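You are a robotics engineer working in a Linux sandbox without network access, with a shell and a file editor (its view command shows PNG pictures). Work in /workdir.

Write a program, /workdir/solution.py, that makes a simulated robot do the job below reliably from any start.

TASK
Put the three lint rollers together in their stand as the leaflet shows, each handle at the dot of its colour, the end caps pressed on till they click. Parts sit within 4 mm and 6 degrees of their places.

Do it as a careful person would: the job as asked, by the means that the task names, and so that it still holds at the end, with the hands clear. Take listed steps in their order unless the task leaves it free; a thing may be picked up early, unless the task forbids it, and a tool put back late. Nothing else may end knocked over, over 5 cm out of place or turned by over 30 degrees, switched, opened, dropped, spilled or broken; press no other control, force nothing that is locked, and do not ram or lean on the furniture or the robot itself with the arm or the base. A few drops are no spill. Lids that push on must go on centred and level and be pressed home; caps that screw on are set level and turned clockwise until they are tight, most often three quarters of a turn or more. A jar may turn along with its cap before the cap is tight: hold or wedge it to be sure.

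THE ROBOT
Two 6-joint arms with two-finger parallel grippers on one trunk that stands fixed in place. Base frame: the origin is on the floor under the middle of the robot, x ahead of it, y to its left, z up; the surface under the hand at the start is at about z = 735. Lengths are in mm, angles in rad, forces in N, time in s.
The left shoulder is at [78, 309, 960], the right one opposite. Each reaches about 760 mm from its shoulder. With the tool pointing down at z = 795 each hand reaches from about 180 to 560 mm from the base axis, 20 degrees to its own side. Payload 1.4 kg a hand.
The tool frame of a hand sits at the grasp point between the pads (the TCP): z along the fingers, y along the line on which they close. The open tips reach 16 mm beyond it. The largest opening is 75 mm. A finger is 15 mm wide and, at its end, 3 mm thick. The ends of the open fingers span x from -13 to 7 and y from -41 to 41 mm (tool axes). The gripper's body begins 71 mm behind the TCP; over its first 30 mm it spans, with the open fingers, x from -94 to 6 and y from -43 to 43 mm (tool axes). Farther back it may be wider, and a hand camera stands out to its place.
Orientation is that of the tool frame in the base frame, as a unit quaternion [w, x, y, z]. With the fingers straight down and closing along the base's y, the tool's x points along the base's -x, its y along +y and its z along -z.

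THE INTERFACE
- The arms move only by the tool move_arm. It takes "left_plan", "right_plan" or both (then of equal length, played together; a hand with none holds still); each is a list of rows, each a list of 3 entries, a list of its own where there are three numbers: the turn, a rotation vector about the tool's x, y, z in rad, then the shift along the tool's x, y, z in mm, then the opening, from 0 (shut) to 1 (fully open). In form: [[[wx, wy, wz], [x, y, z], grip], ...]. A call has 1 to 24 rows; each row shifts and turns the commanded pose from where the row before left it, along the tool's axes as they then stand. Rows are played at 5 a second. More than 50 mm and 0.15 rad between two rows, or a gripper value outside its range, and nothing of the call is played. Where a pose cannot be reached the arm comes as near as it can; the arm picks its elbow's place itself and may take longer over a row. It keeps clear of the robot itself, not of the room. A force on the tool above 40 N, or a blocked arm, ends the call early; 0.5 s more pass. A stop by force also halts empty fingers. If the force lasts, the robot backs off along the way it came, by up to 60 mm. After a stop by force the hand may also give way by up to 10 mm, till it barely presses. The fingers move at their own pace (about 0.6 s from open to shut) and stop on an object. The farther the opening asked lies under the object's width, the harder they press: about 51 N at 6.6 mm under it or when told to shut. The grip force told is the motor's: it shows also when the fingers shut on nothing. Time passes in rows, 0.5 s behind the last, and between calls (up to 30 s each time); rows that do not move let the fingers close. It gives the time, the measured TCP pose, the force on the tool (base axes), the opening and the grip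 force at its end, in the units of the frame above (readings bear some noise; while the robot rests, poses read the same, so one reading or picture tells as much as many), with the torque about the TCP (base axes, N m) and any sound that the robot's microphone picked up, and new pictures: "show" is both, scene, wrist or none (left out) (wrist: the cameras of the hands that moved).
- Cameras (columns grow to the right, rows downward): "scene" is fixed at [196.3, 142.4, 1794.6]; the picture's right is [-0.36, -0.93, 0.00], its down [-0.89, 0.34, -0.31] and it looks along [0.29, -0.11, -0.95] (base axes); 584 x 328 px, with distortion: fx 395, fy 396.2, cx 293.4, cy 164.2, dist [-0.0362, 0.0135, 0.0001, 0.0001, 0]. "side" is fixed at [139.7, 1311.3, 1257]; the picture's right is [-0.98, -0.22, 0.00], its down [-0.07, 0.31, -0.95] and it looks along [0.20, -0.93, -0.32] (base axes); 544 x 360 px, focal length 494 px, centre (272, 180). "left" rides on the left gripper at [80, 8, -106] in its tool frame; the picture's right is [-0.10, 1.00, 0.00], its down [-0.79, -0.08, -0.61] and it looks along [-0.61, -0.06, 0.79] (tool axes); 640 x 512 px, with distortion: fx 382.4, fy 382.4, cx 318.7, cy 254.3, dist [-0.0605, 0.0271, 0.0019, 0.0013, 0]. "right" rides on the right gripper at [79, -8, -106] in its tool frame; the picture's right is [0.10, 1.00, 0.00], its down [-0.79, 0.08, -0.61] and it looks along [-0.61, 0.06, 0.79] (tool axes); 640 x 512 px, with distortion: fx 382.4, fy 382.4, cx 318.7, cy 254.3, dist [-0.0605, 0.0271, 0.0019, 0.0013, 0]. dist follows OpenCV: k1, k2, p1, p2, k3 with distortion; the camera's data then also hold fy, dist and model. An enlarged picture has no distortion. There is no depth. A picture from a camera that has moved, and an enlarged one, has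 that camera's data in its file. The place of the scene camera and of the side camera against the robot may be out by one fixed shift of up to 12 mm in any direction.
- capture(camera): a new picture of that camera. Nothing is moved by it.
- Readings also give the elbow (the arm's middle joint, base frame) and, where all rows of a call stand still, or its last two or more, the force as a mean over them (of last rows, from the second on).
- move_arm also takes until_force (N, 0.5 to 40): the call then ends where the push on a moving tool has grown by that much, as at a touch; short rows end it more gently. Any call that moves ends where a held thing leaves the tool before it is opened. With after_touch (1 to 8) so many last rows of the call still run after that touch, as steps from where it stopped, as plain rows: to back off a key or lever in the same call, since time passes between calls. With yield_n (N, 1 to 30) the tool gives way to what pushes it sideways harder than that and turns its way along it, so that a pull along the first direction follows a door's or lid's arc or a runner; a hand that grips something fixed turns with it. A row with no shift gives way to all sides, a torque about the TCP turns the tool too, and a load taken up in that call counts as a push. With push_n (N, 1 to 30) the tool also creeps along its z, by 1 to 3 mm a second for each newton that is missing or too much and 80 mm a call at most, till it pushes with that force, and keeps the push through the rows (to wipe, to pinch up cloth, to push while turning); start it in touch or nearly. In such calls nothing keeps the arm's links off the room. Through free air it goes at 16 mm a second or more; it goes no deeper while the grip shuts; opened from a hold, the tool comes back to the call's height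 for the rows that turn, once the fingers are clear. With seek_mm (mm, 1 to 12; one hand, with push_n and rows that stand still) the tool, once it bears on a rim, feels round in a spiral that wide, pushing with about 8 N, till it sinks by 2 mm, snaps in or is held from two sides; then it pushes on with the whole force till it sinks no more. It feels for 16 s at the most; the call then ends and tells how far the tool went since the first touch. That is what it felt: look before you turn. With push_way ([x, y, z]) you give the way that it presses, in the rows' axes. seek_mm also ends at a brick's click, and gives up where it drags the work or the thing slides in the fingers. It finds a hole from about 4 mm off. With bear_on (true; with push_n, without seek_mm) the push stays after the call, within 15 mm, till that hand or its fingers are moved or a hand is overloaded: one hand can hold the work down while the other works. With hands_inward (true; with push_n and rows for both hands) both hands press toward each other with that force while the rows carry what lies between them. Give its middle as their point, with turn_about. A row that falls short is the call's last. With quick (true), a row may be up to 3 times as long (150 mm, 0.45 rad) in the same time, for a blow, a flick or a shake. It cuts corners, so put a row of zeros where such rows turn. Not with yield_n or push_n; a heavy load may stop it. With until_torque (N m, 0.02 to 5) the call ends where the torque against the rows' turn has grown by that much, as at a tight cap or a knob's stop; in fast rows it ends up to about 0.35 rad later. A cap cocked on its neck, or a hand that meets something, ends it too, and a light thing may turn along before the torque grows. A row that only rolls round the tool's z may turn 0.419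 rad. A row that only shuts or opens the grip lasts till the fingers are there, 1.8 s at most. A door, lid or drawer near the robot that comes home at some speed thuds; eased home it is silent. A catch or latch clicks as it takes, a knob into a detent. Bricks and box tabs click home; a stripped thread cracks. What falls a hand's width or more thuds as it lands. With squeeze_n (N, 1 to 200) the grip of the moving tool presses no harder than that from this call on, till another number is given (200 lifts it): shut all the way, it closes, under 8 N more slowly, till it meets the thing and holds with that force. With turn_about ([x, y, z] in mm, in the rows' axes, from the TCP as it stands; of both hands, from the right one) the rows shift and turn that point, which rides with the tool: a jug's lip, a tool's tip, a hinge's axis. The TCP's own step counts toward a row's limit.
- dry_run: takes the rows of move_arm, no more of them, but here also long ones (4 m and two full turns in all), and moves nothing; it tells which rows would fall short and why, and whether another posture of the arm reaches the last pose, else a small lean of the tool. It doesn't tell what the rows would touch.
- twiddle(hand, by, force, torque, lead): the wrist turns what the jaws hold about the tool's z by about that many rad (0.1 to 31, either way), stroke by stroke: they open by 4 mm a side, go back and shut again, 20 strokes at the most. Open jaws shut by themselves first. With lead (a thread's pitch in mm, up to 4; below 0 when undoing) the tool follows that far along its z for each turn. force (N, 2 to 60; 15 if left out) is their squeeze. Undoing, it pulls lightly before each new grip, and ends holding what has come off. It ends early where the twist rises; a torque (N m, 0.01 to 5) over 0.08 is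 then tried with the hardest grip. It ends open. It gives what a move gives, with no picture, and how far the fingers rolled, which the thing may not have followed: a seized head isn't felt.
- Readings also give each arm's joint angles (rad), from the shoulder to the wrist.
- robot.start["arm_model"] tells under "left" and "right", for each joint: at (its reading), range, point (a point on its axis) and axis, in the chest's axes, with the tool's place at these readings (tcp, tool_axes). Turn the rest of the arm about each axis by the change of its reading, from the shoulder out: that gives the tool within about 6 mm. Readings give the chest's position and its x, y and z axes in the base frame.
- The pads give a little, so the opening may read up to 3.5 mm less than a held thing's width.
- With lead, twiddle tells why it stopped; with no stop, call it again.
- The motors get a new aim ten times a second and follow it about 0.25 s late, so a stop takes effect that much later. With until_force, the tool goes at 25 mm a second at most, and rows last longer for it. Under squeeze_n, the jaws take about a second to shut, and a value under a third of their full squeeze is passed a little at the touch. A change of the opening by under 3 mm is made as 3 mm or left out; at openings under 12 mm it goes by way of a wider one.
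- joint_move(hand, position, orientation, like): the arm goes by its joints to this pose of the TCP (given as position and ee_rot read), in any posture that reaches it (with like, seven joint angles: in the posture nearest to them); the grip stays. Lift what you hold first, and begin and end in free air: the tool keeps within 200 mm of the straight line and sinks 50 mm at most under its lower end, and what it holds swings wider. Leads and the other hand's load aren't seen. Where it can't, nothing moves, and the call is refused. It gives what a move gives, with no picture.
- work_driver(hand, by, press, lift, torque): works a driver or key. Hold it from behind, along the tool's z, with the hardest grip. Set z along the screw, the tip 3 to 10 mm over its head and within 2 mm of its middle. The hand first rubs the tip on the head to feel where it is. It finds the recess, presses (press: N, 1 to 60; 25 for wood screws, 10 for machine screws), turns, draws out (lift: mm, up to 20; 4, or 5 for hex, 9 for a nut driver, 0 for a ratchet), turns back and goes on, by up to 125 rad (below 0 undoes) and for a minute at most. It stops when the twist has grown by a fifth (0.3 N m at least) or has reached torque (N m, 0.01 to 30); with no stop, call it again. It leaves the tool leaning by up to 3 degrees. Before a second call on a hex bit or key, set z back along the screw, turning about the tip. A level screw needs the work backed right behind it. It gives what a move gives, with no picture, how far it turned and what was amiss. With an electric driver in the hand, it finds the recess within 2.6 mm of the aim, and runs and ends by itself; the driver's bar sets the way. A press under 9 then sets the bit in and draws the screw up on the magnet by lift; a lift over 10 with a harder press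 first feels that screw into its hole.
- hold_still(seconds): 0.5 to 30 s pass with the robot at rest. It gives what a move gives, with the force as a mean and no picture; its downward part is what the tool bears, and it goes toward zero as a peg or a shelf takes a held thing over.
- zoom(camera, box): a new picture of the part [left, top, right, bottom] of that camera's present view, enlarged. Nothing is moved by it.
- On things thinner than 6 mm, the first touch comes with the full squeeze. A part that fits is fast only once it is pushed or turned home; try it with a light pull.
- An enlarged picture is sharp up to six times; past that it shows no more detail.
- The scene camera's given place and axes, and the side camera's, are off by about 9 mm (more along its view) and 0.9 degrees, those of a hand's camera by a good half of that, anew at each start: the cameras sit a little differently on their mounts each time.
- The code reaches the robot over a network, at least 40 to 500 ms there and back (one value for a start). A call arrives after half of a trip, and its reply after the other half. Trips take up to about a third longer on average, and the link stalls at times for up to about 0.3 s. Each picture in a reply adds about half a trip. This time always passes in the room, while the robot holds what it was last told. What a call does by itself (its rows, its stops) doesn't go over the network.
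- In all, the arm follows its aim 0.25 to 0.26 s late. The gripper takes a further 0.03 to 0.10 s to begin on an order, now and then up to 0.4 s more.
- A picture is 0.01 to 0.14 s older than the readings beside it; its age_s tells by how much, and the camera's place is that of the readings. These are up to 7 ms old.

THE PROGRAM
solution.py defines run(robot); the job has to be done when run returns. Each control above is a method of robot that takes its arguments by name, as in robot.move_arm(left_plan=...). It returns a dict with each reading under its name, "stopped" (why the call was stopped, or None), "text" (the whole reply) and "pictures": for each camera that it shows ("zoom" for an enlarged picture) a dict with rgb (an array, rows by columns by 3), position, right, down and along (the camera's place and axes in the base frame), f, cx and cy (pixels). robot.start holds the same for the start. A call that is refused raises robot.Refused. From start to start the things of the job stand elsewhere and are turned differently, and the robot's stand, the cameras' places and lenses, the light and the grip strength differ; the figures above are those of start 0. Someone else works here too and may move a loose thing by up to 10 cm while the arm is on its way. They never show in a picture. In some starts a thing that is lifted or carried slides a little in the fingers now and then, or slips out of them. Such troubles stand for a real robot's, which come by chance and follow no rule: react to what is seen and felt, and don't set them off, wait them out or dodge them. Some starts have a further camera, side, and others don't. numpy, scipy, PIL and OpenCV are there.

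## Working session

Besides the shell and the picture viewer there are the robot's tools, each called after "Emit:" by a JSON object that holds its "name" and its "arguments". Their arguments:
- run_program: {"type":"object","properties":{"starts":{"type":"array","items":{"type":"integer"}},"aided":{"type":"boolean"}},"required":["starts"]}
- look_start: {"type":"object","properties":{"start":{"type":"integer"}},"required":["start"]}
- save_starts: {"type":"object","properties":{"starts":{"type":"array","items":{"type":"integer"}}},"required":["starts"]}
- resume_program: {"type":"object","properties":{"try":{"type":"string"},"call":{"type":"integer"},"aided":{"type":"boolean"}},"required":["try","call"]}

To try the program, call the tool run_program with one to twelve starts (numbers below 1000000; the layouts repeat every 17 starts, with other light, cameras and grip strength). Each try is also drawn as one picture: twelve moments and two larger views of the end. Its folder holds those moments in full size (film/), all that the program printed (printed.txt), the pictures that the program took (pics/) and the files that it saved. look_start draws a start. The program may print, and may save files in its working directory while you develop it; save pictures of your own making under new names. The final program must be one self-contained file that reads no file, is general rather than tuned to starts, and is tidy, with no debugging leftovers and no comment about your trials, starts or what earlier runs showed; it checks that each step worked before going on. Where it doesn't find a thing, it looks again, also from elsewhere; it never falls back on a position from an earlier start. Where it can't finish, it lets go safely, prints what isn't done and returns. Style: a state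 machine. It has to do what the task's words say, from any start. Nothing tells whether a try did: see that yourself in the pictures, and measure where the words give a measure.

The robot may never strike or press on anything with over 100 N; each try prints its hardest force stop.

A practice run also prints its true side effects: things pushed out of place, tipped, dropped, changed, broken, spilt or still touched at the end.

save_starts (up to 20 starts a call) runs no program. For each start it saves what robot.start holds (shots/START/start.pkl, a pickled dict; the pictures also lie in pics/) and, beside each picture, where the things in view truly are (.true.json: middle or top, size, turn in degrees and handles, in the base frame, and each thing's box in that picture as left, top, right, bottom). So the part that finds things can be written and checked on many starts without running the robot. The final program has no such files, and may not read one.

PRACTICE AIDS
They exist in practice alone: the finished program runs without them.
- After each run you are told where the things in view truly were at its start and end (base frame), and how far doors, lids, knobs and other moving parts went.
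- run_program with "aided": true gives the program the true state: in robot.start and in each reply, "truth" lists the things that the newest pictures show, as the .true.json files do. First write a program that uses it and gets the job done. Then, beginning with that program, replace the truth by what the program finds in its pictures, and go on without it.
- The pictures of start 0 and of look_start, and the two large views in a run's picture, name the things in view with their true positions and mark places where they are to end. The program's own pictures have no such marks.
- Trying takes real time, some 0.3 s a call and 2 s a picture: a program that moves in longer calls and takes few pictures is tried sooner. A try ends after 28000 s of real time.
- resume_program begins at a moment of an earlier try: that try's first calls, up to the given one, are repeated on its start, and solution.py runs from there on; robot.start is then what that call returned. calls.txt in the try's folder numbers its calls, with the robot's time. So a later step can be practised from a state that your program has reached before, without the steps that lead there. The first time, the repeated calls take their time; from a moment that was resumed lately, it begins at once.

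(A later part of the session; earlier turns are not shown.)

```bash
cd /workdir; cat src/d_model.py
```

```text
# ---------------------------------------------------------------- the model of the scene

class Frame:
    """A pose against a parent frame. Its error is a twist in the filter's state."""

    def __init__(self, T, parent=None):
        self.T, self.parent, self.J, self.at = T, parent, np.eye(6), None

    @property
    def pose(self):
        return self.parent.pose @ self.T if self.parent else self.T

    def correct(self, d):
        self.T = self.T @ twist(d)


class Filter:
    """An iterated Kalman filter over a tree of frames."""

    def __init__(self):
        self.frames, self.P = [], np.zeros((0, 0))

    def add(self, frame, cov):
        frame.at = slice(len(self.P), len(self.P) + len(cov))
        self.frames.append(frame)
        self.P = block_diag(self.P, cov)
        return frame

    def loosen(self, at, cov):
        self.P[at, at] += cov

    def forget(self, at, cov):
        self.P[at], self.P[:, at] = 0, 0
        self.loosen(at, cov)

    def jacobian(self, frame):
        J, below = np.zeros((6, len(self.P))), np.eye(4)
        while frame:
            J[:, frame.at] = adjoint(inv(below)) @ frame.J
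            below, frame = frame.T @ below, frame.parent
        return J

    def between(self, a, b):
        """The pose of b in a, and how it changes with the state."""
        T = inv(a.pose) @ b.pose
        return T, self.jacobian(b) - adjoint(inv(T)) @ self.jacobian(a)

    def doubt(self, a, b):
        H = self.between(a, b)[1]
        return H @ self.P @ H.T

    def attach(self, frame, parent):
        frame.T, H = self.between(parent, frame)
        frame.parent = parent
        self.P[frame.at] = H @ self.P
        self.P[:, frame.at] = self.P @ H.T

    def observe(self, a, b, T, info, slope=np.zeros(6)):
        """Takes in that b lies at T in a, with this information matrix."""
        done = np.zeros(len(self.P))
        for _ in range(3):
            guess, H = self.between(a, b)
            PH = self.P @ H.T
            gain = PH @ np.linalg.inv(np.eye(6) + info @ H @ PH)
            step = gain @ (slope - info @ (untwist(inv(T) @ guess) - H @ done)) - done
            for frame in self.frames:
                frame.correct(step[frame.at])
            done += step
        self.P -= gain @ info @ PH.T
        self.P = (self.P + self.P.T) / 2


class Arm(Frame):
    """The tool's frame. The joints: base yaw, shoulder, elbow, wrist pitch, wrist yaw, roll."""

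    LOW = np.array([-2.58, -1.535, 0.4, -1.535, 0.035, -2.059])
    HIGH = np.array([3.02, 2.059, 3.054, 1.535, 3.106, 2.059])
    REST = np.array([0, 0, 90, 90, 90, 0]) * DEG
    AXES = np.eye(3)[[2, 1, 1, 1, 0, 2]]
    LINKS = np.array([(20, 0, 0), (0, 0, 264), (245, 0, 60), (0, 0, -74), (0, 0, 0), (-44, 0, -166.3)])
    LEADS = np.outer((1, -1), (0.27, 0.9, 0.55, 0.3, 0.35, 0.35)) * DEG
    light_gap = 7.7    # the opening to ask for so that the fingers barely hold a rod
    STIFFNESS = np.array([80, 80, 80, 12.5, 12.5, 12.5]) * 1000    # N mm per rad
    # Errors of each joint: jitter, offset, gain, backlash and sag; then of each link's length.
    ERRORS = np.r_[np.array([[0.04] * 6, [2, 2, 2, 3.5, 3, 3.5], [0.6] * 6, [0.12] * 6, [0.5] * 6]).ravel() * DEG,
                   [1.0] * 6]

    def __init__(self, name, side):
        self.mount = shift(60, 300 * side, 960)
        super().__init__(np.eye(4), Frame(self.mount))
        self.name, self.side, self.signs = name, side, np.array([-side, 1, 1, 1, side, side], float)
        self.errors, self.play, self.q = np.zeros(36), np.zeros(6), None
        self.way = np.ones(6)
        self.leads = self.LEADS.copy()
        self.aim = self.bracket = self.camera = self.held = None
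        self.calibrated = False
        self.grip, self.opening = 1.0, OPEN

    def chain(self, q, stretch=np.zeros(6)):
        """The frames of the six joints and the tool, against the arm's base."""
        frames, T = [], np.eye(4)
        for axis, angle, link, extra in zip(self.AXES, (q - self.REST) * self.signs, self.LINKS, stretch):
            frames.append(T @ pose(rot(axis * angle)))
            T = frames[-1] @ shift(*(link + extra * unit(link)))
        return np.array(frames), T @ pose(DOWN)

    def nominal(self, q):
        return self.mount @ self.chain(q)[1]

    def inverse(self, T):
        """The joint angles that read as the pose T, or None."""
        wrist = apply(inv(self.mount) @ T, (-44, 0, -166.3))
        yaw = heading(wrist)
        R = rot(-yaw * UP) @ T[:3, :3]
        lean = np.arctan2(-R[0, 2], -R[2, 2])
        x, z = np.hypot(*wrist[:2]) + 74 * np.sin(lean) - 20, wrist[2] + 74 * np.cos(lean)
        fore = np.hypot(245, 60)
        cosine = (x * x + z * z - 264 ** 2 - fore ** 2) / (2 * 264 * fore)
        if abs(cosine) >= 1:
            return None
        bend = np.arccos(cosine)
        shoulder = np.arctan2(x, z) - np.arctan2(fore * np.sin(bend), 264 + fore * cosine)
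        elbow = bend + np.arctan2(60, 245) - np.pi / 2
        R = rot([0, -lean, 0]) @ R @ DOWN
        angles = (yaw, shoulder, elbow, lean - shoulder - elbow,
                  np.arctan2(-R[1, 2], R[2, 2]), np.arctan2(-R[0, 1], R[0, 0]))
        return self.REST + self.signs * angles

    def actual(self, q):
        """Where the tool truly is against the base at these readings, and how that changes with the errors."""
        frames, T = self.chain(q)
        axes = np.einsum("nij,nj->ni", frames[:, :3, :3], self.AXES) * self.signs[:, None]
        sag = np.cross(axes, T[:3, 3] - frames[:, :3, 3])[:, 2] / 400
        causes = np.hstack([np.diag(cause) for cause in (np.ones(6), np.ones(6), q - self.REST, self.play, sag)])
        frames, T = self.chain(q + causes @ self.errors[:30], self.errors[30:])
        axes = np.einsum("nij,nj->ni", frames[:, :3, :3], self.AXES) * self.signs[:, None]
        turns = np.hstack([np.cross(frames[:, :3, 3], axes), axes]).T
        stretches = np.hstack([np.einsum("nij,nj->ni", frames[:, :3, :3], unit(self.LINKS)), np.zeros((6, 3))]).T
        return T, adjoint(inv(T)) @ np.hstack([turns @ causes, stretches])

    def at_joints(self, q):
        return self.parent.T @ self.actual(q)[0]

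    @property
    def lead(self):
        """How far the command has to run ahead of each joint, the way it last went."""
        return np.where(self.way > 0, *self.LEADS)

    @property
    def fine_lead(self):
        """The same for small, slow moves, as learnt from those so far."""
        return np.where(self.way > 0, *self.leads)

    def solve(self, T, rounds=3):
        """The readings at which the tool truly has the pose T, or None."""
        q = self.inverse(T)
        for _ in range(rounds):
            if q is not None:
                q = self.inverse(self.nominal(q) @ inv(self.at_joints(q)) @ T)
        return q

    def reach(self, T):
        q = self.solve(T)
        if self.margin(q) < 0.02:
            raise Trouble(f"a pose is out of the {self.name} arm's reach")
        return q

    def learn(self, before, driven):
        """Corrects the leads by how far from their command the joints that were driven, or crept, have come to rest."""
        crept = ~driven & (np.abs(self.q - before) > 0.1 * DEG)
        self.way = np.where(crept, np.sign(self.q - before), self.way)
        error = np.clip(self.inverse(self.aim) - self.q - self.fine_lead, -0.8 * DEG, 0.8 * DEG) * (driven | crept)
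        self.leads += np.where(self.way == [[1], [-1]], 0.4, 0.25) * error
        self.leads = np.clip(self.leads, self.LEADS - 0.9 * DEG, self.LEADS + 0.9 * DEG)

    def levers(self, point):
        """How a point of the tool moves with each joint."""
        here = apply(self.pose, point)
        return np.array([apply(self.at_joints(self.q + d), point) - here for d in 1e-4 * np.eye(6)]).T * 1e4

    def steps(self, start, goal, step):
        """Poses on the way between two joint angles, at most step mm apart."""
        start, goal = np.clip([start, goal], self.LOW + 0.01, self.HIGH - 0.01)
        for count in itertools.count(1 + int(np.abs(goal - start).max() / 0.14)):
            poses = [self.nominal(q) for q in np.linspace(start, goal, count + 1)]
            rows = np.array([untwist(inv(a) @ b) for a, b in zip(poses, poses[1:])])
            if (np.linalg.norm(rows.reshape(-1, 2, 3), axis=2) < (step, min(step * 0.006, 0.14))).all():
                return poses[1:]

    def margin(self, q):
        """How far the joints are from their limits, and from where the robot keeps the hand off its trunk."""
        if q is None:
            return -1.0
        return min((q - self.LOW).min(), (self.HIGH - q).min(), (hand_shape(50).gap(TRUNK.cloud, self.nominal(q)) - 8) / 80)

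    def correct(self, d):
        self.errors += d
        self.T, self.J = self.actual(self.q)


class Part(Frame):
    """A thing on the table, in a hand, or in its place on the stand."""

    def __init__(self, kind, parent):
        super().__init__(np.eye(4), parent)
        self.kind, self.shape = kind, SHAPES[kind]
        self.lost, self.tints, self.failures = True, None, 0

    @property
    def middle(self):
        return apply(self.pose, self.shape.centre)

    @property
    def upright(self):
        return self.pose[2, 2] > 0.9

    def about(self, frame, mm, degrees):
        """The covariance of the part's twist for shifts and turns along the axes of this pose."""
        A = adjoint(inv(self.pose) @ frame)
        return A @ spread(mm, degrees) @ A.T

    def on_table(self, mm, degrees):
        return self.about(pose(p=self.middle), (mm, mm, 0.2), (0.2, 0.2, degrees))

    def slack(self):
        """How it may have moved unseen."""
        if isinstance(self.parent, Arm):
            return self.about(self.parent.pose, (5, 1, 5), (2, 6, 2))
        if not isinstance(self.parent, Part):
            return self.on_table(5, 4)
        return spread((0.5, 0.5, 0.3), (0.3, 0.3, 2))
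```

```bash
cd /workdir; cat src/e_rig.py
```

```text
# ---------------------------------------------------------------- moving and looking

class Trouble(Exception):
    """A step did not work."""


def camera_pose(picture):
    U, _, V = np.linalg.svd(np.column_stack([picture["right"], picture["down"], picture["along"]]))
    return pose(U @ V, picture["position"])


class Rig:
    """The robot, with all that is known about it and about the things on the table."""

    def __init__(self, robot):
        self.robot, self.filter = robot, Filter()
        self.clutter, self.sounds, self.sightings, self.misses = np.zeros((0, 3)), [], [], []
        self.world = self.filter.add(Frame(np.eye(4)), np.zeros((6, 6)))
        self.scene = self.filter.add(Frame(camera_pose(robot.start["pictures"]["scene"])), spread((9, 9, 15), 1))
        self.arms = [Arm("left", 1), Arm("right", -1)]
        for arm in self.arms:
            self.filter.add(arm.parent, spread(8, 0.6))
            self.filter.add(arm, np.diag(Arm.ERRORS ** 2))
        self.parts = [self.filter.add(Part(kind, self.world), np.zeros((6, 6)))
                      for kind in ("stand", "leaflet") + tuple(np.repeat(STEPS, 3))]
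        self.read(robot.start)
        for arm in self.arms:
            arm.aim = arm.nominal(arm.q)
            arm.bracket = inv(arm.aim) @ camera_pose(robot.start["pictures"][arm.name])
            arm.camera = self.filter.add(Frame(arm.bracket, arm), spread((4, 4, 8), 0.7))

    def read(self, reply):
        for arm in self.arms:
            q = np.delete(reply[arm.name + "_joint angles"], 2)
            place = arm.nominal(q)[:3, 3]
            J = np.array([arm.nominal(q + d)[:3, 3] - place for d in 3e-4 * np.eye(6)]).T
            q += 3e-4 * J.T @ np.linalg.solve(J @ J.T + 0.1 ** 2 * np.eye(3), reply[arm.name + "_position"] - place)
            if arm.q is not None and np.abs(q - arm.q).max() > 1.5e-3:
                moved = np.abs(q - arm.q)
                arm.play = np.clip(arm.play + (q - arm.q) / 3e-3, -1, 1)
                self.filter.forget(slice(arm.at.start, arm.at.start + 6), np.diag(Arm.ERRORS[:6] ** 2))
                self.filter.loosen(slice(arm.at.start + 6, arm.at.start + 12), np.diag(moved) * (0.1 * DEG) ** 2)
            arm.q, arm.opening = q, reply[arm.name + "_opening"]
            arm.force, arm.squeeze = np.array(reply[arm.name + "_wrist_force"]), reply[arm.name + "_grip_force"]
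            arm.correct(0)
        self.sounds += re.findall(r"[a-z]+", str(reply.get("heard", "")))
        return reply

    def other(self, arm):
        return self.arms[arm is self.arms[0]]

    # ---- moving

    def play(self, arm, poses, **options):
        """Commands these poses, one a row. Tells why that was stopped, if it was."""
        for first in range(0, len(poses), 24):
            rows = []
            for T in poses[first:first + 24]:
                step, arm.aim = untwist(inv(arm.aim) @ T), T
                rows.append([step[3:].tolist(), step[:3].tolist(), arm.grip])
            reply = self.read(self.robot.move_arm(**{arm.name + "_plan": rows}, **options))
            if reply["stopped"] or "out of reach" in reply["text"]:
                arm.aim = arm.nominal(arm.q)
                return reply["stopped"] or "out of reach"
        return None

    def follow(self, arm, path, step=45.0, rest=0, **options):
        """Takes the joints through these angles, leading them against their friction, in rows of at most step mm."""
        poses, command, start = [], arm.inverse(arm.aim), arm.q
        for goal in path:
            arm.way = np.where(np.abs(goal - start) > 0.1 * DEG, np.sign(goal - start), arm.way)
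            if np.abs(start + arm.lead - command).max() > 0.3 * DEG and step < 45:
                poses += arm.steps(command, start + arm.lead, 45)
                command = start + arm.lead
            poses += arm.steps(command, goal + arm.lead, step)
            start, command = goal, goal + arm.lead
        return self.play(arm, poses + poses[-1:] * rest, **options)

    def nudge(self, arm, move, run_up=0.0, step=4.0):
        """Turns some joints by these angles while the others rest in the middle of their friction."""
        goal, driven = arm.q + move, move != 0
        arm.way = np.where(driven, np.sign(move if np.isscalar(run_up) else run_up), arm.way)
        end = goal + np.where(driven, arm.fine_lead, arm.leads.mean(0))
        start = end - move if np.isscalar(run_up) else goal - run_up + arm.leads.mean(0)
        poses = arm.steps(arm.inverse(arm.aim), start, 45)
        return self.play(arm, poses + poses[-1:] + arm.steps(start, end, step))

    def settle(self, arm, point, target, within, along_shoulder=False, tries=10):
        """Brings a point of the tool to within these bounds of the target, with the lightest joints that can.

        With along_shoulder it is enough that turning the shoulder would bring it there.
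        """
        for _ in range(tries):
            J, error = arm.levers(point), target - apply(arm.pose, point)
            rises = J[2] > 0
            if along_shoulder:
                flat = np.eye(3) - np.outer(J[:, 1] / J[2, 1], UP)
                J, error = flat @ J, flat @ error
            J, error = J / np.c_[list(within)], error / within
            if np.linalg.norm(error) < 1:
                return True
            for joints in ([4], [3], [3, 4], [2, 3], [2, 3, 4], [0, 2, 3], [0, 1, 2, 3]):
                move = np.zeros(6)
                move[joints] = np.linalg.solve(J[:, joints].T @ J[:, joints] + 100 * np.eye(len(joints)), J[:, joints].T @ error)
                if np.linalg.norm(error - J @ move) < 0.65 and np.abs(move).max() < 1.0 * DEG:
                    break
            before = arm.q
            if not self.nudge(arm, move, np.where(rises, -1, 1) * (move != 0) * 0.9 * DEG):
                arm.learn(before, move != 0)
        return False

    def push_down(self, arm, point, force):
        """Bears down on what is under a point of the tool, by loading each joint with its share, and eases off."""
        rest = arm.q + arm.leads.mean(0)
        loaded = rest - force * arm.levers(point)[2] / Arm.STIFFNESS
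        down = arm.steps(arm.inverse(arm.aim), loaded, 24)
        return self.play(arm, down + down[-1:] * 3 + arm.steps(loaded, rest, 24))

    def jump(self, arm, q):
        """Goes to these joint angles by an absolute command, which also tells the commanded pose anew."""
        T = arm.nominal(q)
        x, y, z, w = Rotation.from_matrix(T[:3, :3]).as_quat()
        self.read(self.robot.joint_move(hand=arm.name, position=T[:3, 3].tolist(), orientation=[w, x, y, z],
                                        like=np.insert(q, 2, 0).tolist()))
        arm.aim = T

    def set_opening(self, arm, opening, rows=3, **options):
        arm.grip = float(np.clip(opening / OPEN, 0, 1))
        return self.play(arm, [arm.aim] * rows, **options)

    def rest(self, arm):
        self.read(self.robot.hold_still(seconds=0.5))
        return arm

    def obstacles(self, *without):
        parts = [part for part in self.parts if not (part.lost or part in without or part.parent in self.arms)]
        return np.vstack([TRUNK.cloud] + [apply(part.pose, part.shape.cloud) for part in parts])

    @staticmethod
    def clearance(cloud, T, shape):
        """The gap between a shape at the pose T and the table or these points."""
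        return min(shape.gap(cloud, T), apply(T, shape.points)[:, 2].min() - TABLE)

    def room(self, arm, cloud, q, opening):
        """The gap round the hand and its load at these joint angles. The robot guards its trunk by the readings."""
        shapes = [(np.eye(4), hand_shape(round(opening)))] + ([(arm.held.T, arm.held.shape)] if arm.held else [])
        T, read = arm.at_joints(q), arm.nominal(q)
        return min(min(self.clearance(cloud, T @ at, shape), shape.gap(TRUNK.cloud, read @ at) - 4) for at, shape in shapes)

    def suits(self, arm, T, gap):
        """Whether the arm reaches the pose T with ease, and with this gap all round."""
        q = arm.solve(T)
        return arm.margin(q) > 0.1 and self.room(arm, self.obstacles(), q, arm.opening if arm.held else OPEN) > gap

    def route(self, arm, goal):
        """Joint angles that lead to the goal with the hand and its load clear of everything."""
        cloud = np.vstack([self.obstacles(), self.clutter])

        def gap(q):
            return self.room(arm, cloud, q, max(arm.opening, arm.grip * OPEN)), arm.nominal(q)[:3, 3]

        def free(a, b):
            at, length = 0.0, np.abs(b - a) @ (600, 600, 450, 250, 200, 140)
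            while at < length:
                room, place = gap(a + (b - a) * at / length)
                if room < min([25] + [end - 2 + 0.15 * np.linalg.norm(place - spot) for end, spot in ends]):
                    return False
                at += max(room, 12)
            return True

        def aside(q, size):
            T = arm.nominal(q)
            inward = unit((arm.mount - T)[:3, 3] * (1, 1, 0))
            move = size * RNG.uniform((0.2, -0.2, -0.4), (1, 1, 0.4)) @ [UP, inward, np.cross(UP, inward)]
            q = arm.inverse(pose(rot(np.cross(UP, inward) * RNG.uniform(0, size / 400)) @ T[:3, :3], T[:3, 3] + move))
            return q if arm.margin(q) > 0.05 else None

        ends = [gap(arm.q), gap(goal)]
        for size in np.r_[0, np.linspace(40, 260, 150)]:
            path = [arm.q] + [q for q in (aside(arm.q, size), aside(goal, size)) if size and q is not None] + [goal]
            if all(free(a, b) for a, b in zip(path, path[1:])):
                return path[1:]
        raise Trouble(f"no free way for the {arm.name} arm")

    def travel(self, arm, goal):
        for _ in range(3):
            with contextlib.suppress(self.robot.Refused):
                self.jump(arm, np.clip(arm.q + arm.lead / 2, Arm.LOW + 0.01, Arm.HIGH - 0.01))
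            stopped = self.follow(arm, self.route(arm, goal), rest=1)
            if stopped != "out of reach":
                break
            self.back_off(arm, 10 * UP + 18 * unit((arm.pose - arm.mount)[:3, 3] * (1, 1, 0)))
        if stopped:
            raise Trouble(f"the {arm.name} arm was stopped on its way: {stopped}")

    def slide(self, arm, T, step=10.0, **options):
        """Moves the tool to T on a straight line."""
        start = arm.pose
        move = untwist(inv(start) @ T)
        count = 1 + int(np.linalg.norm(move * (1, 1, 1, 150, 150, 150)) / 30)
        return self.follow(arm, [arm.reach(start @ twist(move * k / count)) for k in range(1, count + 1)], step, **options)

    def back_off(self, arm, move):
        """Shifts the tool by as much of this move as the arm can reach."""
        for share, inward in itertools.product((1, 0.7, 0.4), (0, 15)):
            T = shift(*(share * move + inward * unit((arm.mount - arm.pose)[:3, 3]))) @ arm.pose
            if arm.margin(arm.solve(T)) > 0.03:
                return self.slide(arm, T, step=15)
        return None

    # ---- looking

    def visible(self, view, camera, part):
        """The edges of the part that the camera can see, as a function of its pose in the camera's frame."""
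        others = [(other.shape, inv(other.pose) @ part.pose, 1.2) for other in self.parts if not (other is part or other.lost)]
        others.append((TRUNK, part.pose, 15))
        hands = [(hand_shape(round(arm.opening), camera is self.scene), inv(arm.pose) @ camera.pose)
                 for arm in self.arms if camera in (self.scene, arm.camera)]

        def edges(T):
            eye = inv(T)[:3, 3]
            X, D = part.shape.edges(eye)
            seen = view.shows(view.pixels(apply(T, X))) & (apply(T, X)[:, 2] > 30)
            for shape, into, margin in others + [(hand, at @ T, 1.2) for hand, at in hands]:
                if seen.any():
                    seen[seen] = ~shape.hides(apply(into, X[seen]), apply(into, eye), margin)
            return X[seen], D[seen]
        return edges

    def see(self, view, camera, part, still=False):
        """Follows a part, also where it has shifted a little, unless it is taken to be still.

        True: it is seen; False: it is not where it should be; None: the picture does not tell.
        """
        edges, guess = self.visible(view, camera, part), inv(camera.pose) @ part.pose
        doubt, slack = self.filter.doubt(camera, part), part.slack() * (not still)
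        fit = Fit(view, edges, guess, doubt)
        if fit.expected < 30:
            return None
        if not (fit.good and fit.share > 0.8 and fit.support > 0.4 and fit.surprise < 15):
            shifted = Fit(view, edges, guess, doubt + slack)
            better = not fit.good or shifted.share > fit.share + 0.08 or shifted.support > fit.support + 0.3
            enough = shifted.count > (80 if part.kind == "stand" else 25)
            if shifted.good and shifted.share > 0.7 and enough and (better or fit.surprise > 15):
                fit = shifted
                self.filter.loosen(part.at, slack)
            elif not fit.good:
                return None if max(fit.share, shifted.share) > 0.6 else False
        self.take_in(camera, part, fit)
        return True

    def take_in(self, camera, part, fit):
        telling = np.r_[np.ones(5), part.kind not in ROUND]
        self.filter.observe(camera, part, fit.T, fit.info * np.outer(telling, telling), fit.slope * telling)

    def see_fingers(self, view, arm):
        """Finds how the camera sits on the hand."""
        fit = Fit(view, lambda T: finger_edges(arm.opening), inv(arm.camera.T), self.filter.doubt(arm.camera, arm))
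        if fit.good:
            self.filter.observe(arm.camera, arm, fit.T, fit.info / 2, fit.slope / 2)
        return fit.good

    def capture(self, arm):
        """A picture from the hand, taken where the last readings put it."""
        for _ in range(6):
            picture = self.robot.capture(camera=arm.name)["pictures"][arm.name]
            moved = untwist(inv(arm.nominal(arm.q) @ arm.bracket) @ camera_pose(picture))
            if np.linalg.norm(moved[:3]) < 1.3 and np.linalg.norm(moved[3:]) < 0.25 * DEG:
                break
            say('      cap moved',np.round(tw(moved),2))
            self.rest(arm)
        return View(picture)

    def whole_scene(self):
        return View(self.robot.capture(camera="scene")["pictures"]["scene"])

    def look(self, arm, parts, fingers=False, still=False):
        """Follows these parts in a picture from the hand, and tells for each what see tells."""
        view = self.capture(arm)
        if fingers:
            self.see_fingers(view, arm)
        return {part: self.see(view, arm.camera, part, still) for part in parts if not part.lost}

    def vantage(self, arm, point, distance, turn=0.0):
        """Takes the hand to where its camera sees this point clear of the fingers, if it can."""
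        options = []
        for pitch, farther, aside in itertools.product(range(10, 60, 10), (0, 50, 110, 190), (0, -15, 15)):
            R = tool_axes(heading(point - arm.mount[:3, 3]) + (turn + aside) * DEG, pitch * DEG)
            T = pose(R, point - R @ (arm.camera.T[:3, 3] + (distance + farther) * unit(np.array([-0.33, 0, 1]))))
            options.append((abs(pitch - 20) + 0.5 * farther + abs(aside), T))
        for _, T in sorted(options, key=lambda option: option[0]):
            if self.suits(arm, T, 30):
                self.travel(arm, arm.solve(T))
                return True
        return False

    def park(self, arm):
        yaw = arm.side * 65 * DEG
        goal = arm.inverse(pose(tool_axes(yaw, 15 * DEG), apply(arm.mount, rot(yaw * UP) @ (290, 0, 45))))
        if np.abs(goal - arm.q).max() > 0.05:
            self.travel(arm, goal)

    def inland(self, points):
        """How far these points lie inside the box round all places where things were found, which is surely table."""
        places = np.array(self.sightings)[:, :2]
        return np.minimum(points[..., :2] - places.min(0), places.max(0) - points[..., :2]).min(-1)

    def miss(self, part):
        """Notes that a close look did not find the part, so that a thing which only resembles it is passed over."""
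        part.lost = True
        self.misses.append(part.middle)

    def find(self, view, camera, part):
        """Searches the table in the picture for a lost part."""
        before, options = part.pose, []
        for rest in RESTS[part.kind][:1 if part.tints is None else None]:
            for T in view.remember((part.kind, rest[0]), sweep, camera.pose, part.shape, *rest):
                part.T, part.parent = T, self.world
                taken = any(np.linalg.norm(other.middle - part.middle) < 25 for other in self.parts if not other.lost)
                if taken or TRUNK.gap(apply(T, part.shape.cloud), np.eye(4)) < -15:
                    continue
                ray = pose(turn_onto(UP, camera.pose[:3, 3] - part.middle), part.middle)
                depth = np.sqrt(self.filter.doubt(self.world, camera)[2, 2]) + 1
                cov = part.on_table(*SEARCH_DOUBT[part.kind]) + part.about(ray, (0, 0, depth), (1, 1, 0))
                fit = Fit(view, self.visible(view, camera, part), inv(camera.pose) @ T, cov)
                misses = sum(np.linalg.norm(place - part.middle) < 12 for place in self.misses)
                hidden = 1 - fit.expected / len(part.shape.edges(inv(fit.guess)[:3, 3])[0])
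                options.append((fit.good * fit.share - 0.25 * hidden - 0.06 * misses, fit, T))
        merit, fit, part.T = max(options + [(0.68, None, before)], key=lambda option: option[0])
        if fit:
            self.filter.forget(part.at, part.on_table(25, 8))
            self.take_in(camera, part, fit)
            part.lost = False
            if part.kind != "leaflet" and part.tints is None:
                self.sightings += [part.middle, part.pose[:3, 3]]
            if part.kind == "handle" or part.tints is None:
                colours = view.colours(view.pixels(apply(fit.T, SWATCHES.get(part.kind, np.zeros((1, 3))))))
                part.tints = colours / colours.sum(-1, keepdims=True)

    def note_clutter(self, view):
        """Takes whatever else shows more than a straight edge on the table to be an obstacle as high as a bottle."""
        field = view.field(1.5).copy()
        for part in self.parts:
            if not part.lost:
                u = view.pixels(apply(inv(self.scene.pose) @ part.pose, part.shape.points)).astype(np.int32)
                outline = cv2.convexHull(u)
                cv2.fillConvexPoly(field, outline, (0, 0))
                cv2.polylines(field, [outline], True, (0, 0), 60)
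        strong = (np.linalg.norm(field, axis=-1) > 0.55).astype(np.float32)
        bent = cv2.blur(strong, (45, 45)) - np.linalg.norm(cv2.blur(unit(field) * strong[..., None], (45, 45)), axis=-1)
        ground = box(np.arange(*AREA[0], 8.0), np.arange(*AREA[1], 8.0), [TABLE])
        u = view.pixels(apply(inv(self.scene.pose), ground))
        ground = ground[(sample(cv2.blur(strong, (13, 13)), u) > 0.12) & (sample(bent, u) > 0.025)]
        rays = self.scene.pose[:3, 3] - ground
        self.clutter = np.vstack([ground + rays * height / rays[:, 2:] for height in (10, 45, 80)])

    def overview(self, points):
        """One sharp picture from above of all around these points, pieced together from enlargements."""
        plain = View(self.robot.start["pictures"]["scene"])
        u = plain.pixels(apply(inv(self.scene.pose), points))
        u = u[plain.shows(u, 0)]
        scale = np.linalg.norm(self.scene.pose[:3, 3] - points.mean(0)) * 1.5 / plain.f[0]
        tile = plain.size / scale
        corner = np.clip(u.min(0) - 10, 0, plain.size - tile)
        cells = np.unique(((u - corner) // (tile - 6)).astype(int), axis=0)
        f, centre = plain.f[0] * scale, (plain.centre - corner) * scale
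        size = tuple(int(n) for n in (cells.max(0) + 1) * (tile - 6) * scale + 30)
        canvas = np.zeros((size[1], size[0], 3), np.uint8)
        for cell in cells:
            low = np.clip(corner + cell * (tile - 6), 0, plain.size - tile - 1e-3)
            piece = self.robot.zoom(camera="scene", box=np.r_[low, low + tile].tolist())["pictures"]["zoom"]
            k = f / piece["f"]
            M = np.array([[k, 0, centre[0] - k * piece["cx"]], [0, k, centre[1] - k * piece["cy"]]])
            cv2.warpAffine(piece["rgb"], M, size, canvas, cv2.INTER_CUBIC, cv2.BORDER_TRANSPARENT)
        return View({"rgb": canvas, "f": f, "cx": centre[0], "cy": centre[1]})
```

```bash
cd /workdir; cat src/f_plan.py
```

```text
# ---------------------------------------------------------------- planning

# height: where on its axis the part is pinched; width: how thick it is there; mouth and seat: the heights at which
# its underside meets its support and comes to rest, over the stand's foot or the handle's; bevel: the depth of the lead-in;
# tilts: by how many degrees it may lean when it is let go on the table, so that it falls onto its foot (a cap: or its edge).
Kind = collections.namedtuple("Kind", "height width opening squeeze mouth bevel seat tilts")
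KINDS = {"handle": Kind(140, 8, 28, 200, STAND_TOP, 4, 8, (0,)),
         "spool": Kind(54, 23, 50, 22, HANDLE_LENGTH, 1, COLLAR_TOP, (0, 10, 18)),
         "refill": Kind(48, 38, 62, 12, COLLAR_TOP + SPOOL_HEIGHT, 1, COLLAR_TOP + FLANGE_TOP, (0, 10, 18)),
         "cap": Kind(8.5, 36, 56, 42, HANDLE_LENGTH, 1, COLLAR_TOP + SPOOL_HEIGHT, (0, 40, 105))}
ROD_END = HANDLE_LENGTH - 5.5    # where a lying handle is pinched to raise it
# Points of the tool: where the pads take a thing, where they take a low one, and where a loosely held rod turns.
PAD, TIP, PIVOT = (-3, 0, 2), (0, 0, 11), (6, 0, 11)

# grasp: the tool's pose that takes the part; rest: where it is put on the table, if not straight on the stand.
Plan = collections.namedtuple("Plan", "merit arm grasp rest")
NO_PLAN = Plan(-np.inf, None, None, None)


def best(options):
    """The option whose first entry, its merit, is the highest."""
    return max(options, key=lambda option: option[0], default=NO_PLAN)


def turned(part, T, angle):
    """The pose T turned about the vertical through the part's middle."""
    middle = apply(T, part.shape.centre)
    return shift(*middle) @ pose(rot(angle * UP)) @ shift(*-middle) @ T


def pitch_of(hold):
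    """The pitch in degrees of a tool that has the pose hold on an upright part."""
    return np.arctan2(-hold[2, 0], -hold[2, 2]) / DEG


class Planner:
    """Finds how to bring one part from where it is to its place."""

    def __init__(self, rig, part, place):
        self.rig, self.part, self.kind, self.place = rig, part, KINDS[part.kind], place
        self.cloud = rig.obstacles(part)
        self.crowd = np.vstack([self.cloud, rig.clutter])

    def merit(self, arm, poses, opening):
        """How well these tool poses suit the arm, by the room its joints and its hand have."""
        hand = hand_shape(opening)
        heights = apply(poses[0], hand.points[hand.points[:, 2] < 0])[:, 2] - TABLE
        if heights.min() < 6 or arm.margin(arm.inverse(poses[0])) < -0.1:
            return -np.inf
        margin = min(arm.margin(arm.solve(T, 1)) for T in poses)
        if margin < 0.06:
            return -np.inf
        gap, unknown = (min(hand.gap(cloud, T) for T in poses) for cloud in (self.cloud, self.rig.clutter))
        if gap < 4:
            return -np.inf
        aside = angle_between(poses[0][:3, 1], np.cross(UP, (poses[0] - arm.mount)[:3, 3])) / DEG
        change = RNG.uniform(0, 5 * int(self.part.failures))    # what has failed is tried in another way
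        return min(margin, 0.2) * 50 + min(margin, 0.45) * 20 + min(gap, 20) + 0.7 * np.clip(unknown, -20, 15) - 0.08 * aside - change

    def grasps(self, T, height=None):
        """The ways to take the part from the pose T, the best first."""
        point = apply(T, (0, 0, height or self.kind.height))
        point[2] = max(point[2], TABLE + 8.5)
        pad = shift(*(TIP if point[2] < TABLE + 25 or self.part.kind == "cap" else PAD))
        found = []
        for arm, pitch in itertools.product(self.rig.arms, (-28, -20, -10, 0, 8, 15, 22, 30, 38, 46, 55)):
            if abs(T[2, 2]) > 0.9:
                yaws = heading((T - arm.mount)[:3, 3]) + np.array([0, -15, 15, -30, 30, -50, 50, -70, 70, -95, 95]) * DEG
            else:
                yaws = heading(T[:3, 2]) + np.array([0, np.pi])
            tools = [pose(tool_axes(yaw, pitch * DEG), point) @ inv(pad) for yaw in yaws]
            plans = [Plan(self.merit(arm, [tool, shift(z=35) @ tool, tool @ shift(z=-65)], self.kind.opening), arm, tool, None)
                     for tool in tools]
            found += [best(plans)] if self.part.kind in ROUND and len(yaws) > 2 else plans
        return sorted((plan for plan in found if plan.merit > -np.inf), key=lambda plan: -plan.merit)

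    def put(self, arm, hold, T, lift, turns):
        """The merit and the best of these turns of the pose T, for a tool that has the pose hold on the part."""
        options = []
        for turn in turns:
            tool = turned(self.part, T, turn * DEG) @ hold
            options.append((self.merit(arm, [tool, shift(z=lift) @ tool, tool @ shift(z=-60)], self.kind.width + 16), turn))
        return best(options)

    def put_on(self, arm, hold):
        """The merit and the turn for the part's place on the stand."""
        turns, pitch = range(0, 360, 15 if self.part.kind in ROUND else 180), pitch_of(hold)
        merit, turn = self.put(arm, hold, self.place(self.kind.seat), self.kind.mouth + 32 - self.kind.seat, turns)
        return merit - 0.15 * abs(pitch - 18) - max(0, -pitch) if -25 < pitch < 62 else -np.inf, turn

    def path(self, arm, ways, margin):
        """The joint angles for these pairs of poses of the tool and the handle, or None if one is out of reach or not free."""
        path = []
        for tool, T in ways[::-1]:
            path.insert(0, arm.solve(tool, 2))
            if arm.margin(path[0]) < margin or min(hand_shape(8).gap(self.cloud, tool), self.part.shape.gap(self.cloud, T)) < 80 * margin:
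                return None
        return path

    def raising(self, arm, tool, T, margin):
        """How to stand a lying handle up: the joint angles that raise its rod with the butt on the table,
        its pose in the hand after that, and the joint angles that turn it upright just over the table."""
        butt, pivot, rod = apply(T, (0, 0, 5)) - 4 * UP, apply(tool, PIVOT), unit(T[:3, 2] * (1, 1, 0))
        across, pitch = np.cross(rod, UP), np.arcsin(tool[:3, 2] @ rod) / DEG
        options = itertools.product(range(-10, 25, 5), range(0, 150, 30), (40, 46, 52)) if tool[:3, 0] @ rod < 0 else []
        for last, drag, lean in sorted(options, key=lambda option: np.dot(option, (8, 1, 6))):
            if drag and self.rig.inland(butt - drag * rod) < -12:
                continue
            rise, ways = (last + 90 - lean) * DEG, []
            for k in np.linspace(0.1, 1, 7):
                raised = shift(*(butt - k * (5 * rise + drag) * rod)) @ pose(rot(across * k * rise)) @ shift(*-butt)
                tilted = rot(across * k * k * (last - pitch) * DEG) @ tool[:3, :3]
                ways.append((pose(tilted, apply(raised, pivot)) @ inv(shift(*PIVOT)), raised @ T))
            hand, handle = ways[-1]
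            foot, turn = apply(handle, (0, 0, 5)), rotvec(turn_onto(handle[:3, 2], UP))
            moves = [shift(*(foot + k * (butt + 35 * rod - foot))[:2], TABLE + 18) @ pose(rot(k * turn)) @ shift(*-foot)
                     for k in np.linspace(0, 1, 5)]
            ways += [(move @ hand, move @ handle) for move in moves]
            path = self.path(arm, ways + [(ways[-1][0] @ shift(z=-35), ways[-1][1])], margin)
            if path:
                return path[:7], inv(hand) @ handle, path[7:-1]
        return None

    def direct(self, T):
        """The best plan that takes the part from the pose T straight to the stand, or that raises a lying handle."""
        if T[2, 2] > 0.9:
            pairs = [(plan, self.put_on(plan.arm, inv(T) @ plan.grasp)[0]) for plan in self.grasps(T)]
            return best(plan._replace(merit=0.7 * min(plan.merit, other) + 0.3 * max(plan.merit, other)) for plan, other in pairs)
        grasps = self.grasps(T, ROD_END) if self.part.kind == "handle" else []
        grasps.sort(key=lambda plan: 25 * plan.grasp[:3, 2] @ T[:3, 2] - plan.merit)
        return next((plan for plan in grasps if self.raising(plan.arm, plan.grasp, T, 0.1)), NO_PLAN)

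    def free_spots(self, count):
        """Clear places on the table, between those where things have been found."""
        ends = np.array(self.rig.sightings)[RNG.integers(len(self.rig.sightings), size=(400, 2)), :2]
        spots = ends[:, 0] + RNG.random((400, 1)) * (ends[:, 1] - ends[:, 0])
        room = np.minimum([np.linalg.norm(self.crowd[:, :2] - spot, axis=1).min() for spot in spots], self.rig.inland(spots) + 25)
        far = np.max([np.linalg.norm(spots - arm.mount[:2, 3], axis=1) for arm in self.rig.arms], 0)
        chosen = []
        for k in np.argsort(0.15 * far - np.minimum(room, 75)):
            if len(chosen) < count and room[k] > 32 and all(np.linalg.norm(spots[k] - other) > 50 for other in chosen):
                chosen.append(spots[k])
        return chosen

    def carry(self, plan, R, spot, turns):
        """The plan with the part put down at this spot, with the axes R turned by the best of these angles."""
        T = resting(self.part.shape, R, spot)
        merit, turn = self.put(plan.arm, inv(self.part.pose) @ plan.grasp, T, 35, turns)
        return plan._replace(merit=min(plan.merit, merit), rest=turned(self.part, T, turn * DEG))

    def carries(self, grasps, tilt):
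        """For one free spot after another, the best plan that stands the part there, leaning by at most tilt."""
        holds = [inv(self.part.pose) @ plan.grasp for plan in grasps[:24]]
        pitches = [pitch_of(hold) - np.clip(pitch_of(hold) - 10, -tilt, tilt) for hold in holds]
        axes = [tool_axes(0, pitch * DEG) @ hold[:3, :3].T for hold, pitch in zip(holds, pitches)]
        axes = axes if tilt else [turn_onto(R[:, 2], UP) @ R for R in axes]
        for spot in self.free_spots(10):
            yield best(self.carry(plan, R, spot, range(0, 360, 20)) for plan, R in zip(grasps, axes))

    def turn_round(self, grasps):
        """The plan that lays a lying part elsewhere, turned as far as can be to the heading at which it is easiest to raise."""
        part, spots = self.part, self.free_spots(12)
        for aside, spot in itertools.product((0, 30, -30, 60, -60, 90, -90), spots):
            way = (spot - self.rig.arms[0].mount[:2, 3]) * (-1 if part.kind in ROUND else 1)
            R = rot((heading(way) + aside * DEG - heading(part.pose[:3, 2])) * UP) @ part.pose[:3, :3]
            if part.shape.gap(self.crowd, resting(part.shape, R, spot)) > 15:
                plan = best(self.carry(plan, R, spot, [0]) for plan in grasps)
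                if plan.merit > 0 and np.abs(plan.rest - part.pose)[:2].max(0) @ (0, 0, 100, 1) > 50:
                    return plan
        return NO_PLAN

    def plan(self):
        """Straight to the stand where that goes well, else by way of a better place or posture on the table."""
        part, direct = self.part, self.direct(self.part.pose)
        if direct.merit > (20 if part.upright else -np.inf):
            return direct
        grasps = self.grasps(part.pose)
        if part.upright:
            enough = max(direct.merit, 0) + 5
            better = (plan for plan in self.carries(grasps, 0)
                      if plan.merit > (enough if direct.arm else -20) and self.direct(plan.rest).merit > enough)
            return next(better, direct)
        tilts = [tilt for tilt in self.kind.tilts if tilt < angle_between(part.pose[:3, 2], UP) / DEG - 45]
        return next((plan for tilt in tilts for plan in self.carries(grasps, tilt) if plan.merit > 0), None) or self.turn_round(grasps)
```

```bash
cd /workdir; sed -n 1,260p src/g_job.py
```

```text
# ---------------------------------------------------------------- the job

class Job:
    """The state machine. Each state is a method that returns the next one; a Trouble leads to recover."""

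    PATIENCE = 6    # failures after which a part is given up

    def __init__(self, robot):
        self.rig = Rig(robot)
        self.stand, self.leaflet = self.rig.parts[:2]
        self.rollers = [[], [], []]
        self.arm, self.part, self.socket, self.plan = self.rig.arms[0], None, None, NO_PLAN
        self.turn = None
        self.clicked = False
        self.troubles = self.attempts = 0

    def run(self, state):
        while state:
            try:
                state = state()
            except (Trouble, self.rig.robot.Refused) as trouble:
                print("Trouble:", trouble)
                self.troubles += 1
                state = self.recover if self.troubles < 30 else self.give_up

    # ---- what is known

    @property
    def kind(self):
        return KINDS[self.part.kind]

    def planner(self):
        return Planner(self.rig, self.part, self.place)

    def loose(self, kind):
        return [part for part in self.rig.parts if part.kind == kind and not any(part in roller for roller in self.rollers)]

    def socket_of(self, handle):
        """The socket whose dot has the handle's colour."""
        handles = [part for part in self.rig.parts if part.kind == "handle" and part.tints is not None]
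        tints = np.array([part.tints.mean(0) for part in handles])
        orders = itertools.permutations(range(3), len(handles))
        return min(orders, key=lambda order: np.abs(tints - self.stand.tints[list(order)]).sum())[handles.index(handle)]

    def place(self, height):
        """The upright pose of the present part at this height over its support's foot."""
        T = self.stand.pose @ shift(SOCKET_XS[self.socket], SOCKET_Y, height)
        if self.part.kind != "handle":
            T[:3, 3] = apply(self.rollers[self.socket][0].pose, (0, 0, height))
        return T

    def height(self):
        """How high the part's underside is over its support's foot."""
        return (self.part.pose - self.place(0))[2, 3]

    def built(self):
        return [self.stand] + sum(self.rollers, [])

    def mount(self, part, doubt=0):
        """Takes the part to sit in its place on the present roller."""
        seat = KINDS[part.kind].seat
        if part.kind == "handle":
            part.parent, part.T = self.stand, shift(SOCKET_XS[self.socket], SOCKET_Y, seat)
        else:
            part.parent, part.T = self.rollers[self.socket][0], shift(z=seat)
        part.lost = False
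        self.rig.filter.forget(part.at, part.slack() + doubt)

    def holding(self):
        return self.arm.held is not None and -4 < self.arm.opening - self.kind.width < 3

    def check_hold(self):
        if not self.holding():
            raise Trouble(f"the {self.part.kind} has slipped out of the fingers")

    def look(self, others=()):
        """Follows these things and the held part in a picture from the hand."""
        rig, arm, part = self.rig, self.arm, self.part
        self.check_hold()
        view = rig.capture(arm)
        seen = [rig.see(view, arm.camera, other) for other in others]
        if rig.see(view, arm.camera, part) is False and not self.find_in_hand(view, range(-40, 41, 10)):
            raise Trouble(f"the {part.kind} is not seen in the fingers")
        return seen

    def find_in_hand(self, view, angles):
        """Finds a part that has turned or slid between the fingers."""
        rig, arm, part = self.rig, self.arm, self.part
        before, fits = part.T, []
        pivot = shift(*apply(before, apply(inv(before), PIVOT) * UP))
        for angle in angles:
            part.T = pivot @ pose(rot([0, angle * DEG, 0])) @ inv(pivot) @ before
            doubt = part.about(arm.pose @ pivot, (4, 0.7, 4), (2, 5, 2)) + spread((0, 0, 8), (0, 0, 10))
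            fits.append(Fit(view, rig.visible(view, arm.camera, part), inv(arm.camera.pose) @ part.pose, doubt))
        fit = max(fits, key=lambda fit: fit.good * (fit.count * fit.share - 0.3 * fit.surprise))
        part.T = arm.camera.T @ fit.T if fit.good else before
        if fit.good:
            rig.filter.forget(part.at, fit.cov)
            rig.take_in(arm.camera, part, fit)
        return fit.good

    def let_go(self):
        """Opens the fingers and draws them back."""
        rig, arm, part = self.rig, self.arm, self.part
        rig.set_opening(arm, self.kind.width + 16)
        rig.filter.attach(part, rig.world)
        arm.held = None
        rig.back_off(arm, -60 * arm.pose[:3, 2])

    # ---- states: finding and choosing

    def survey(self):
        """Takes stock from above, with the arms out of the way."""
        rig = self.rig
        for arm in rig.arms:
            rig.park(arm)
        view = rig.overview(box(np.arange(*AREA[0], 20), np.arange(*AREA[1], 20), (TABLE, TABLE + 80)))
        for part in rig.parts:
            if not part.lost and part.parent is rig.world and part is not self.leaflet:
                part.lost = rig.see(view, rig.scene, part) is False
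        for part in rig.parts:
            if part.lost:
                rig.find(rig.whole_scene() if part is self.leaflet else view, rig.scene, part)
        rig.note_clutter(view)
        return self.choose

    def search(self):
        """Looks for what is not seen from above with the cameras of the hands."""
        rig, part = self.rig, self.stand if self.stand.lost else self.part
        spots = box((330, 480, 630), (-200, 0, 200, 400, 550), [TABLE])
        for spot in sorted(spots, key=lambda spot: np.linalg.norm(spot - part.middle)):
            arm = rig.arms[int(spot[1] < 0)]
            if arm.held:
                continue
            self.arm = arm
            if not (arm.calibrated or self.stand.lost):
                return self.calibrate
            rig.park(rig.other(arm))
            if rig.vantage(arm, spot, 380, 20 * part.failures - 20):
                rig.find(rig.capture(arm), arm.camera, part)
                if not part.lost:
                    return self.choose
        part.failures += 2
        return self.survey if self.stand.failures < self.PATIENCE else self.give_up

    def choose(self):
        """Picks the next part in the leaflet's order, and plans how to move it."""
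        rig = self.rig
        if self.stand.lost:
            return self.search
        for arm in rig.arms:
            if arm.held:
                self.arm = arm
                return self.bring if self.attempts < 2 and self.plan.rest is None else self.put_back
        for step, kind in enumerate(STEPS):
            parts = [part for part in self.loose(kind) if part.failures < self.PATIENCE]
            sockets = [socket for socket, roller in enumerate(self.rollers) if len(roller) == step]
            if parts and sockets:
                break
        else:
            return self.inspect
        if self.part not in parts or self.plan.rest is None or self.part.lost:
            self.part = min(parts, key=lambda part: (part.lost, part.failures, np.linalg.norm(part.middle - self.stand.middle)))
        if self.part.lost:
            return self.search
        self.socket = self.socket_of(self.part) if kind == "handle" else sockets[0]
        self.plan = self.planner().plan()
        if self.plan.merit == -np.inf:
            raise Trouble(f"there is no way to take a {kind}")
        self.arm = self.plan.arm
        rig.park(rig.other(self.arm))
        return self.fetch if self.arm.calibrated else self.calibrate

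    def calibrate(self):
        """Learns the errors of the arm and its camera from the fingers and the stand."""
        rig, arm, seen = self.rig, self.arm, 0
        rig.park(rig.other(arm))
        arm.grip = 1.0
        for distance, turn in ((420, 0), (340, 15), (340, -15), (480, 10), (380, -25)):
            if rig.vantage(arm, self.stand.middle, distance, turn) and rig.look(arm, [self.stand], fingers=True)[self.stand]:
                rig.look(arm, rig.parts[2:])
                seen += 1
            if seen == 2:
                arm.calibrated = True
                return self.choose
        self.stand.lost = True
        raise Trouble("the hand's camera does not find the stand")

    # ---- states: taking

    def fetch(self):
        """Closes in on the part, looking at each stage, and pinches it."""
        rig, arm, part, kind = self.rig, self.arm, self.part, self.kind
        hold = inv(part.pose) @ self.plan.grasp
        low = apply(self.plan.grasp, TIP)[2] < TABLE + 25
        pad = TIP if low else PAD

        def confirm(others=(), **options):
            if rig.look(arm, [part, *others], **options)[part] is False:
                rig.miss(part)
                raise Trouble(f"a {part.kind} is not where it was")

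        arm.grip = kind.opening / OPEN
        if not part.upright and rig.vantage(arm, part.middle, 280):
            confirm(other for other in self.loose("handle") if other is not part)
        rig.travel(arm, arm.reach(part.pose @ hold @ shift(z=-65)))
        confirm(fingers=True)
        rig.slide(arm, part.pose @ hold @ shift(z=-25), step=15)
        confirm(still=not part.upright)    # the fingers' shadow across a rod looks like its end
        rig.slide(arm, shift(z=3 * low) @ part.pose @ hold, step=5)
        for _ in range(3):
            target = apply(part.pose @ hold, pad)
            rig.settle(arm, pad, target, (1.5, 1.5, 1.2) if low else (2.5, 2.5, 4))
            confirm(still=not part.upright)
            if np.linalg.norm(apply(part.pose @ hold, pad) - target) < 1.5:
                break
        pivoting = not part.upright and self.plan.rest is None
        if pivoting:
            self.pinch_lightly()
        else:
            rig.set_opening(arm, 0, rows=6, squeeze_n=kind.squeeze)
        if not -4 < arm.opening - kind.width < 3:
            raise Trouble(f"the fingers did not close on the {part.kind}")
        rig.filter.attach(part, arm)
        arm.held, self.clicked, self.attempts = part, False, 0
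        part.T = shift(y=-apply(part.T, apply(hold, pad) * UP)[1]) @ part.T
        rig.filter.loosen(part.at, part.about(arm.pose, (1, 0.5, 1), (1.5, 1, 2)))
        return self.raise_handle if pivoting else self.lift

    def pinch_lightly(self):
        """Takes the rod's end so lightly that it can turn between the fingers."""
        rig, arm = self.rig, self.arm
        for tries in range(16):
            rig.set_opening(arm, 14, squeeze_n=200)
            rig.set_opening(arm, arm.light_gap, rows=5)
            forces = [arm.squeeze] + [rig.rest(arm).squeeze for _ in range(3)]
            say('   pinch', arm.light_gap, arm.opening, forces)
            if min(forces) > 0.8 and 1.4 < np.mean(forces) < 2.5 + 0.1 * tries:
                return
            arm.light_gap += 0.15 if np.mean(forces) > 2 else -0.15
        arm.light_gap = Arm.light_gap
        raise Trouble("no light hold on the rod")

    def raise_handle(self):
        """Lifts the rod's end, so that the handle's weight turns it between the fingers; then grips it and turns it upright."""
        rig, arm, part = self.rig, self.arm, self.part
        way = self.planner().raising(arm, arm.pose, part.pose, 0.05)
        if not way:
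            self.let_go()
            raise Trouble("a handle cannot be raised where it lies")
        raising, part.T, standing = way
        rig.follow(arm, raising, step=12, rest=1)
        rig.set_opening(arm, 0, rows=5, squeeze_n=200)
        rig.filter.forget(part.at, part.about(arm.pose @ shift(*PIVOT), (2, 0.5, 2), (1.5, 5, 2)) + spread((0, 0, 3), (0, 0, 4)))
        self.plan = self.plan._replace(rest=part.pose)
        self.check_hold()
        rig.follow(arm, standing, step=12, rest=1)
        return self.stand_handle
```

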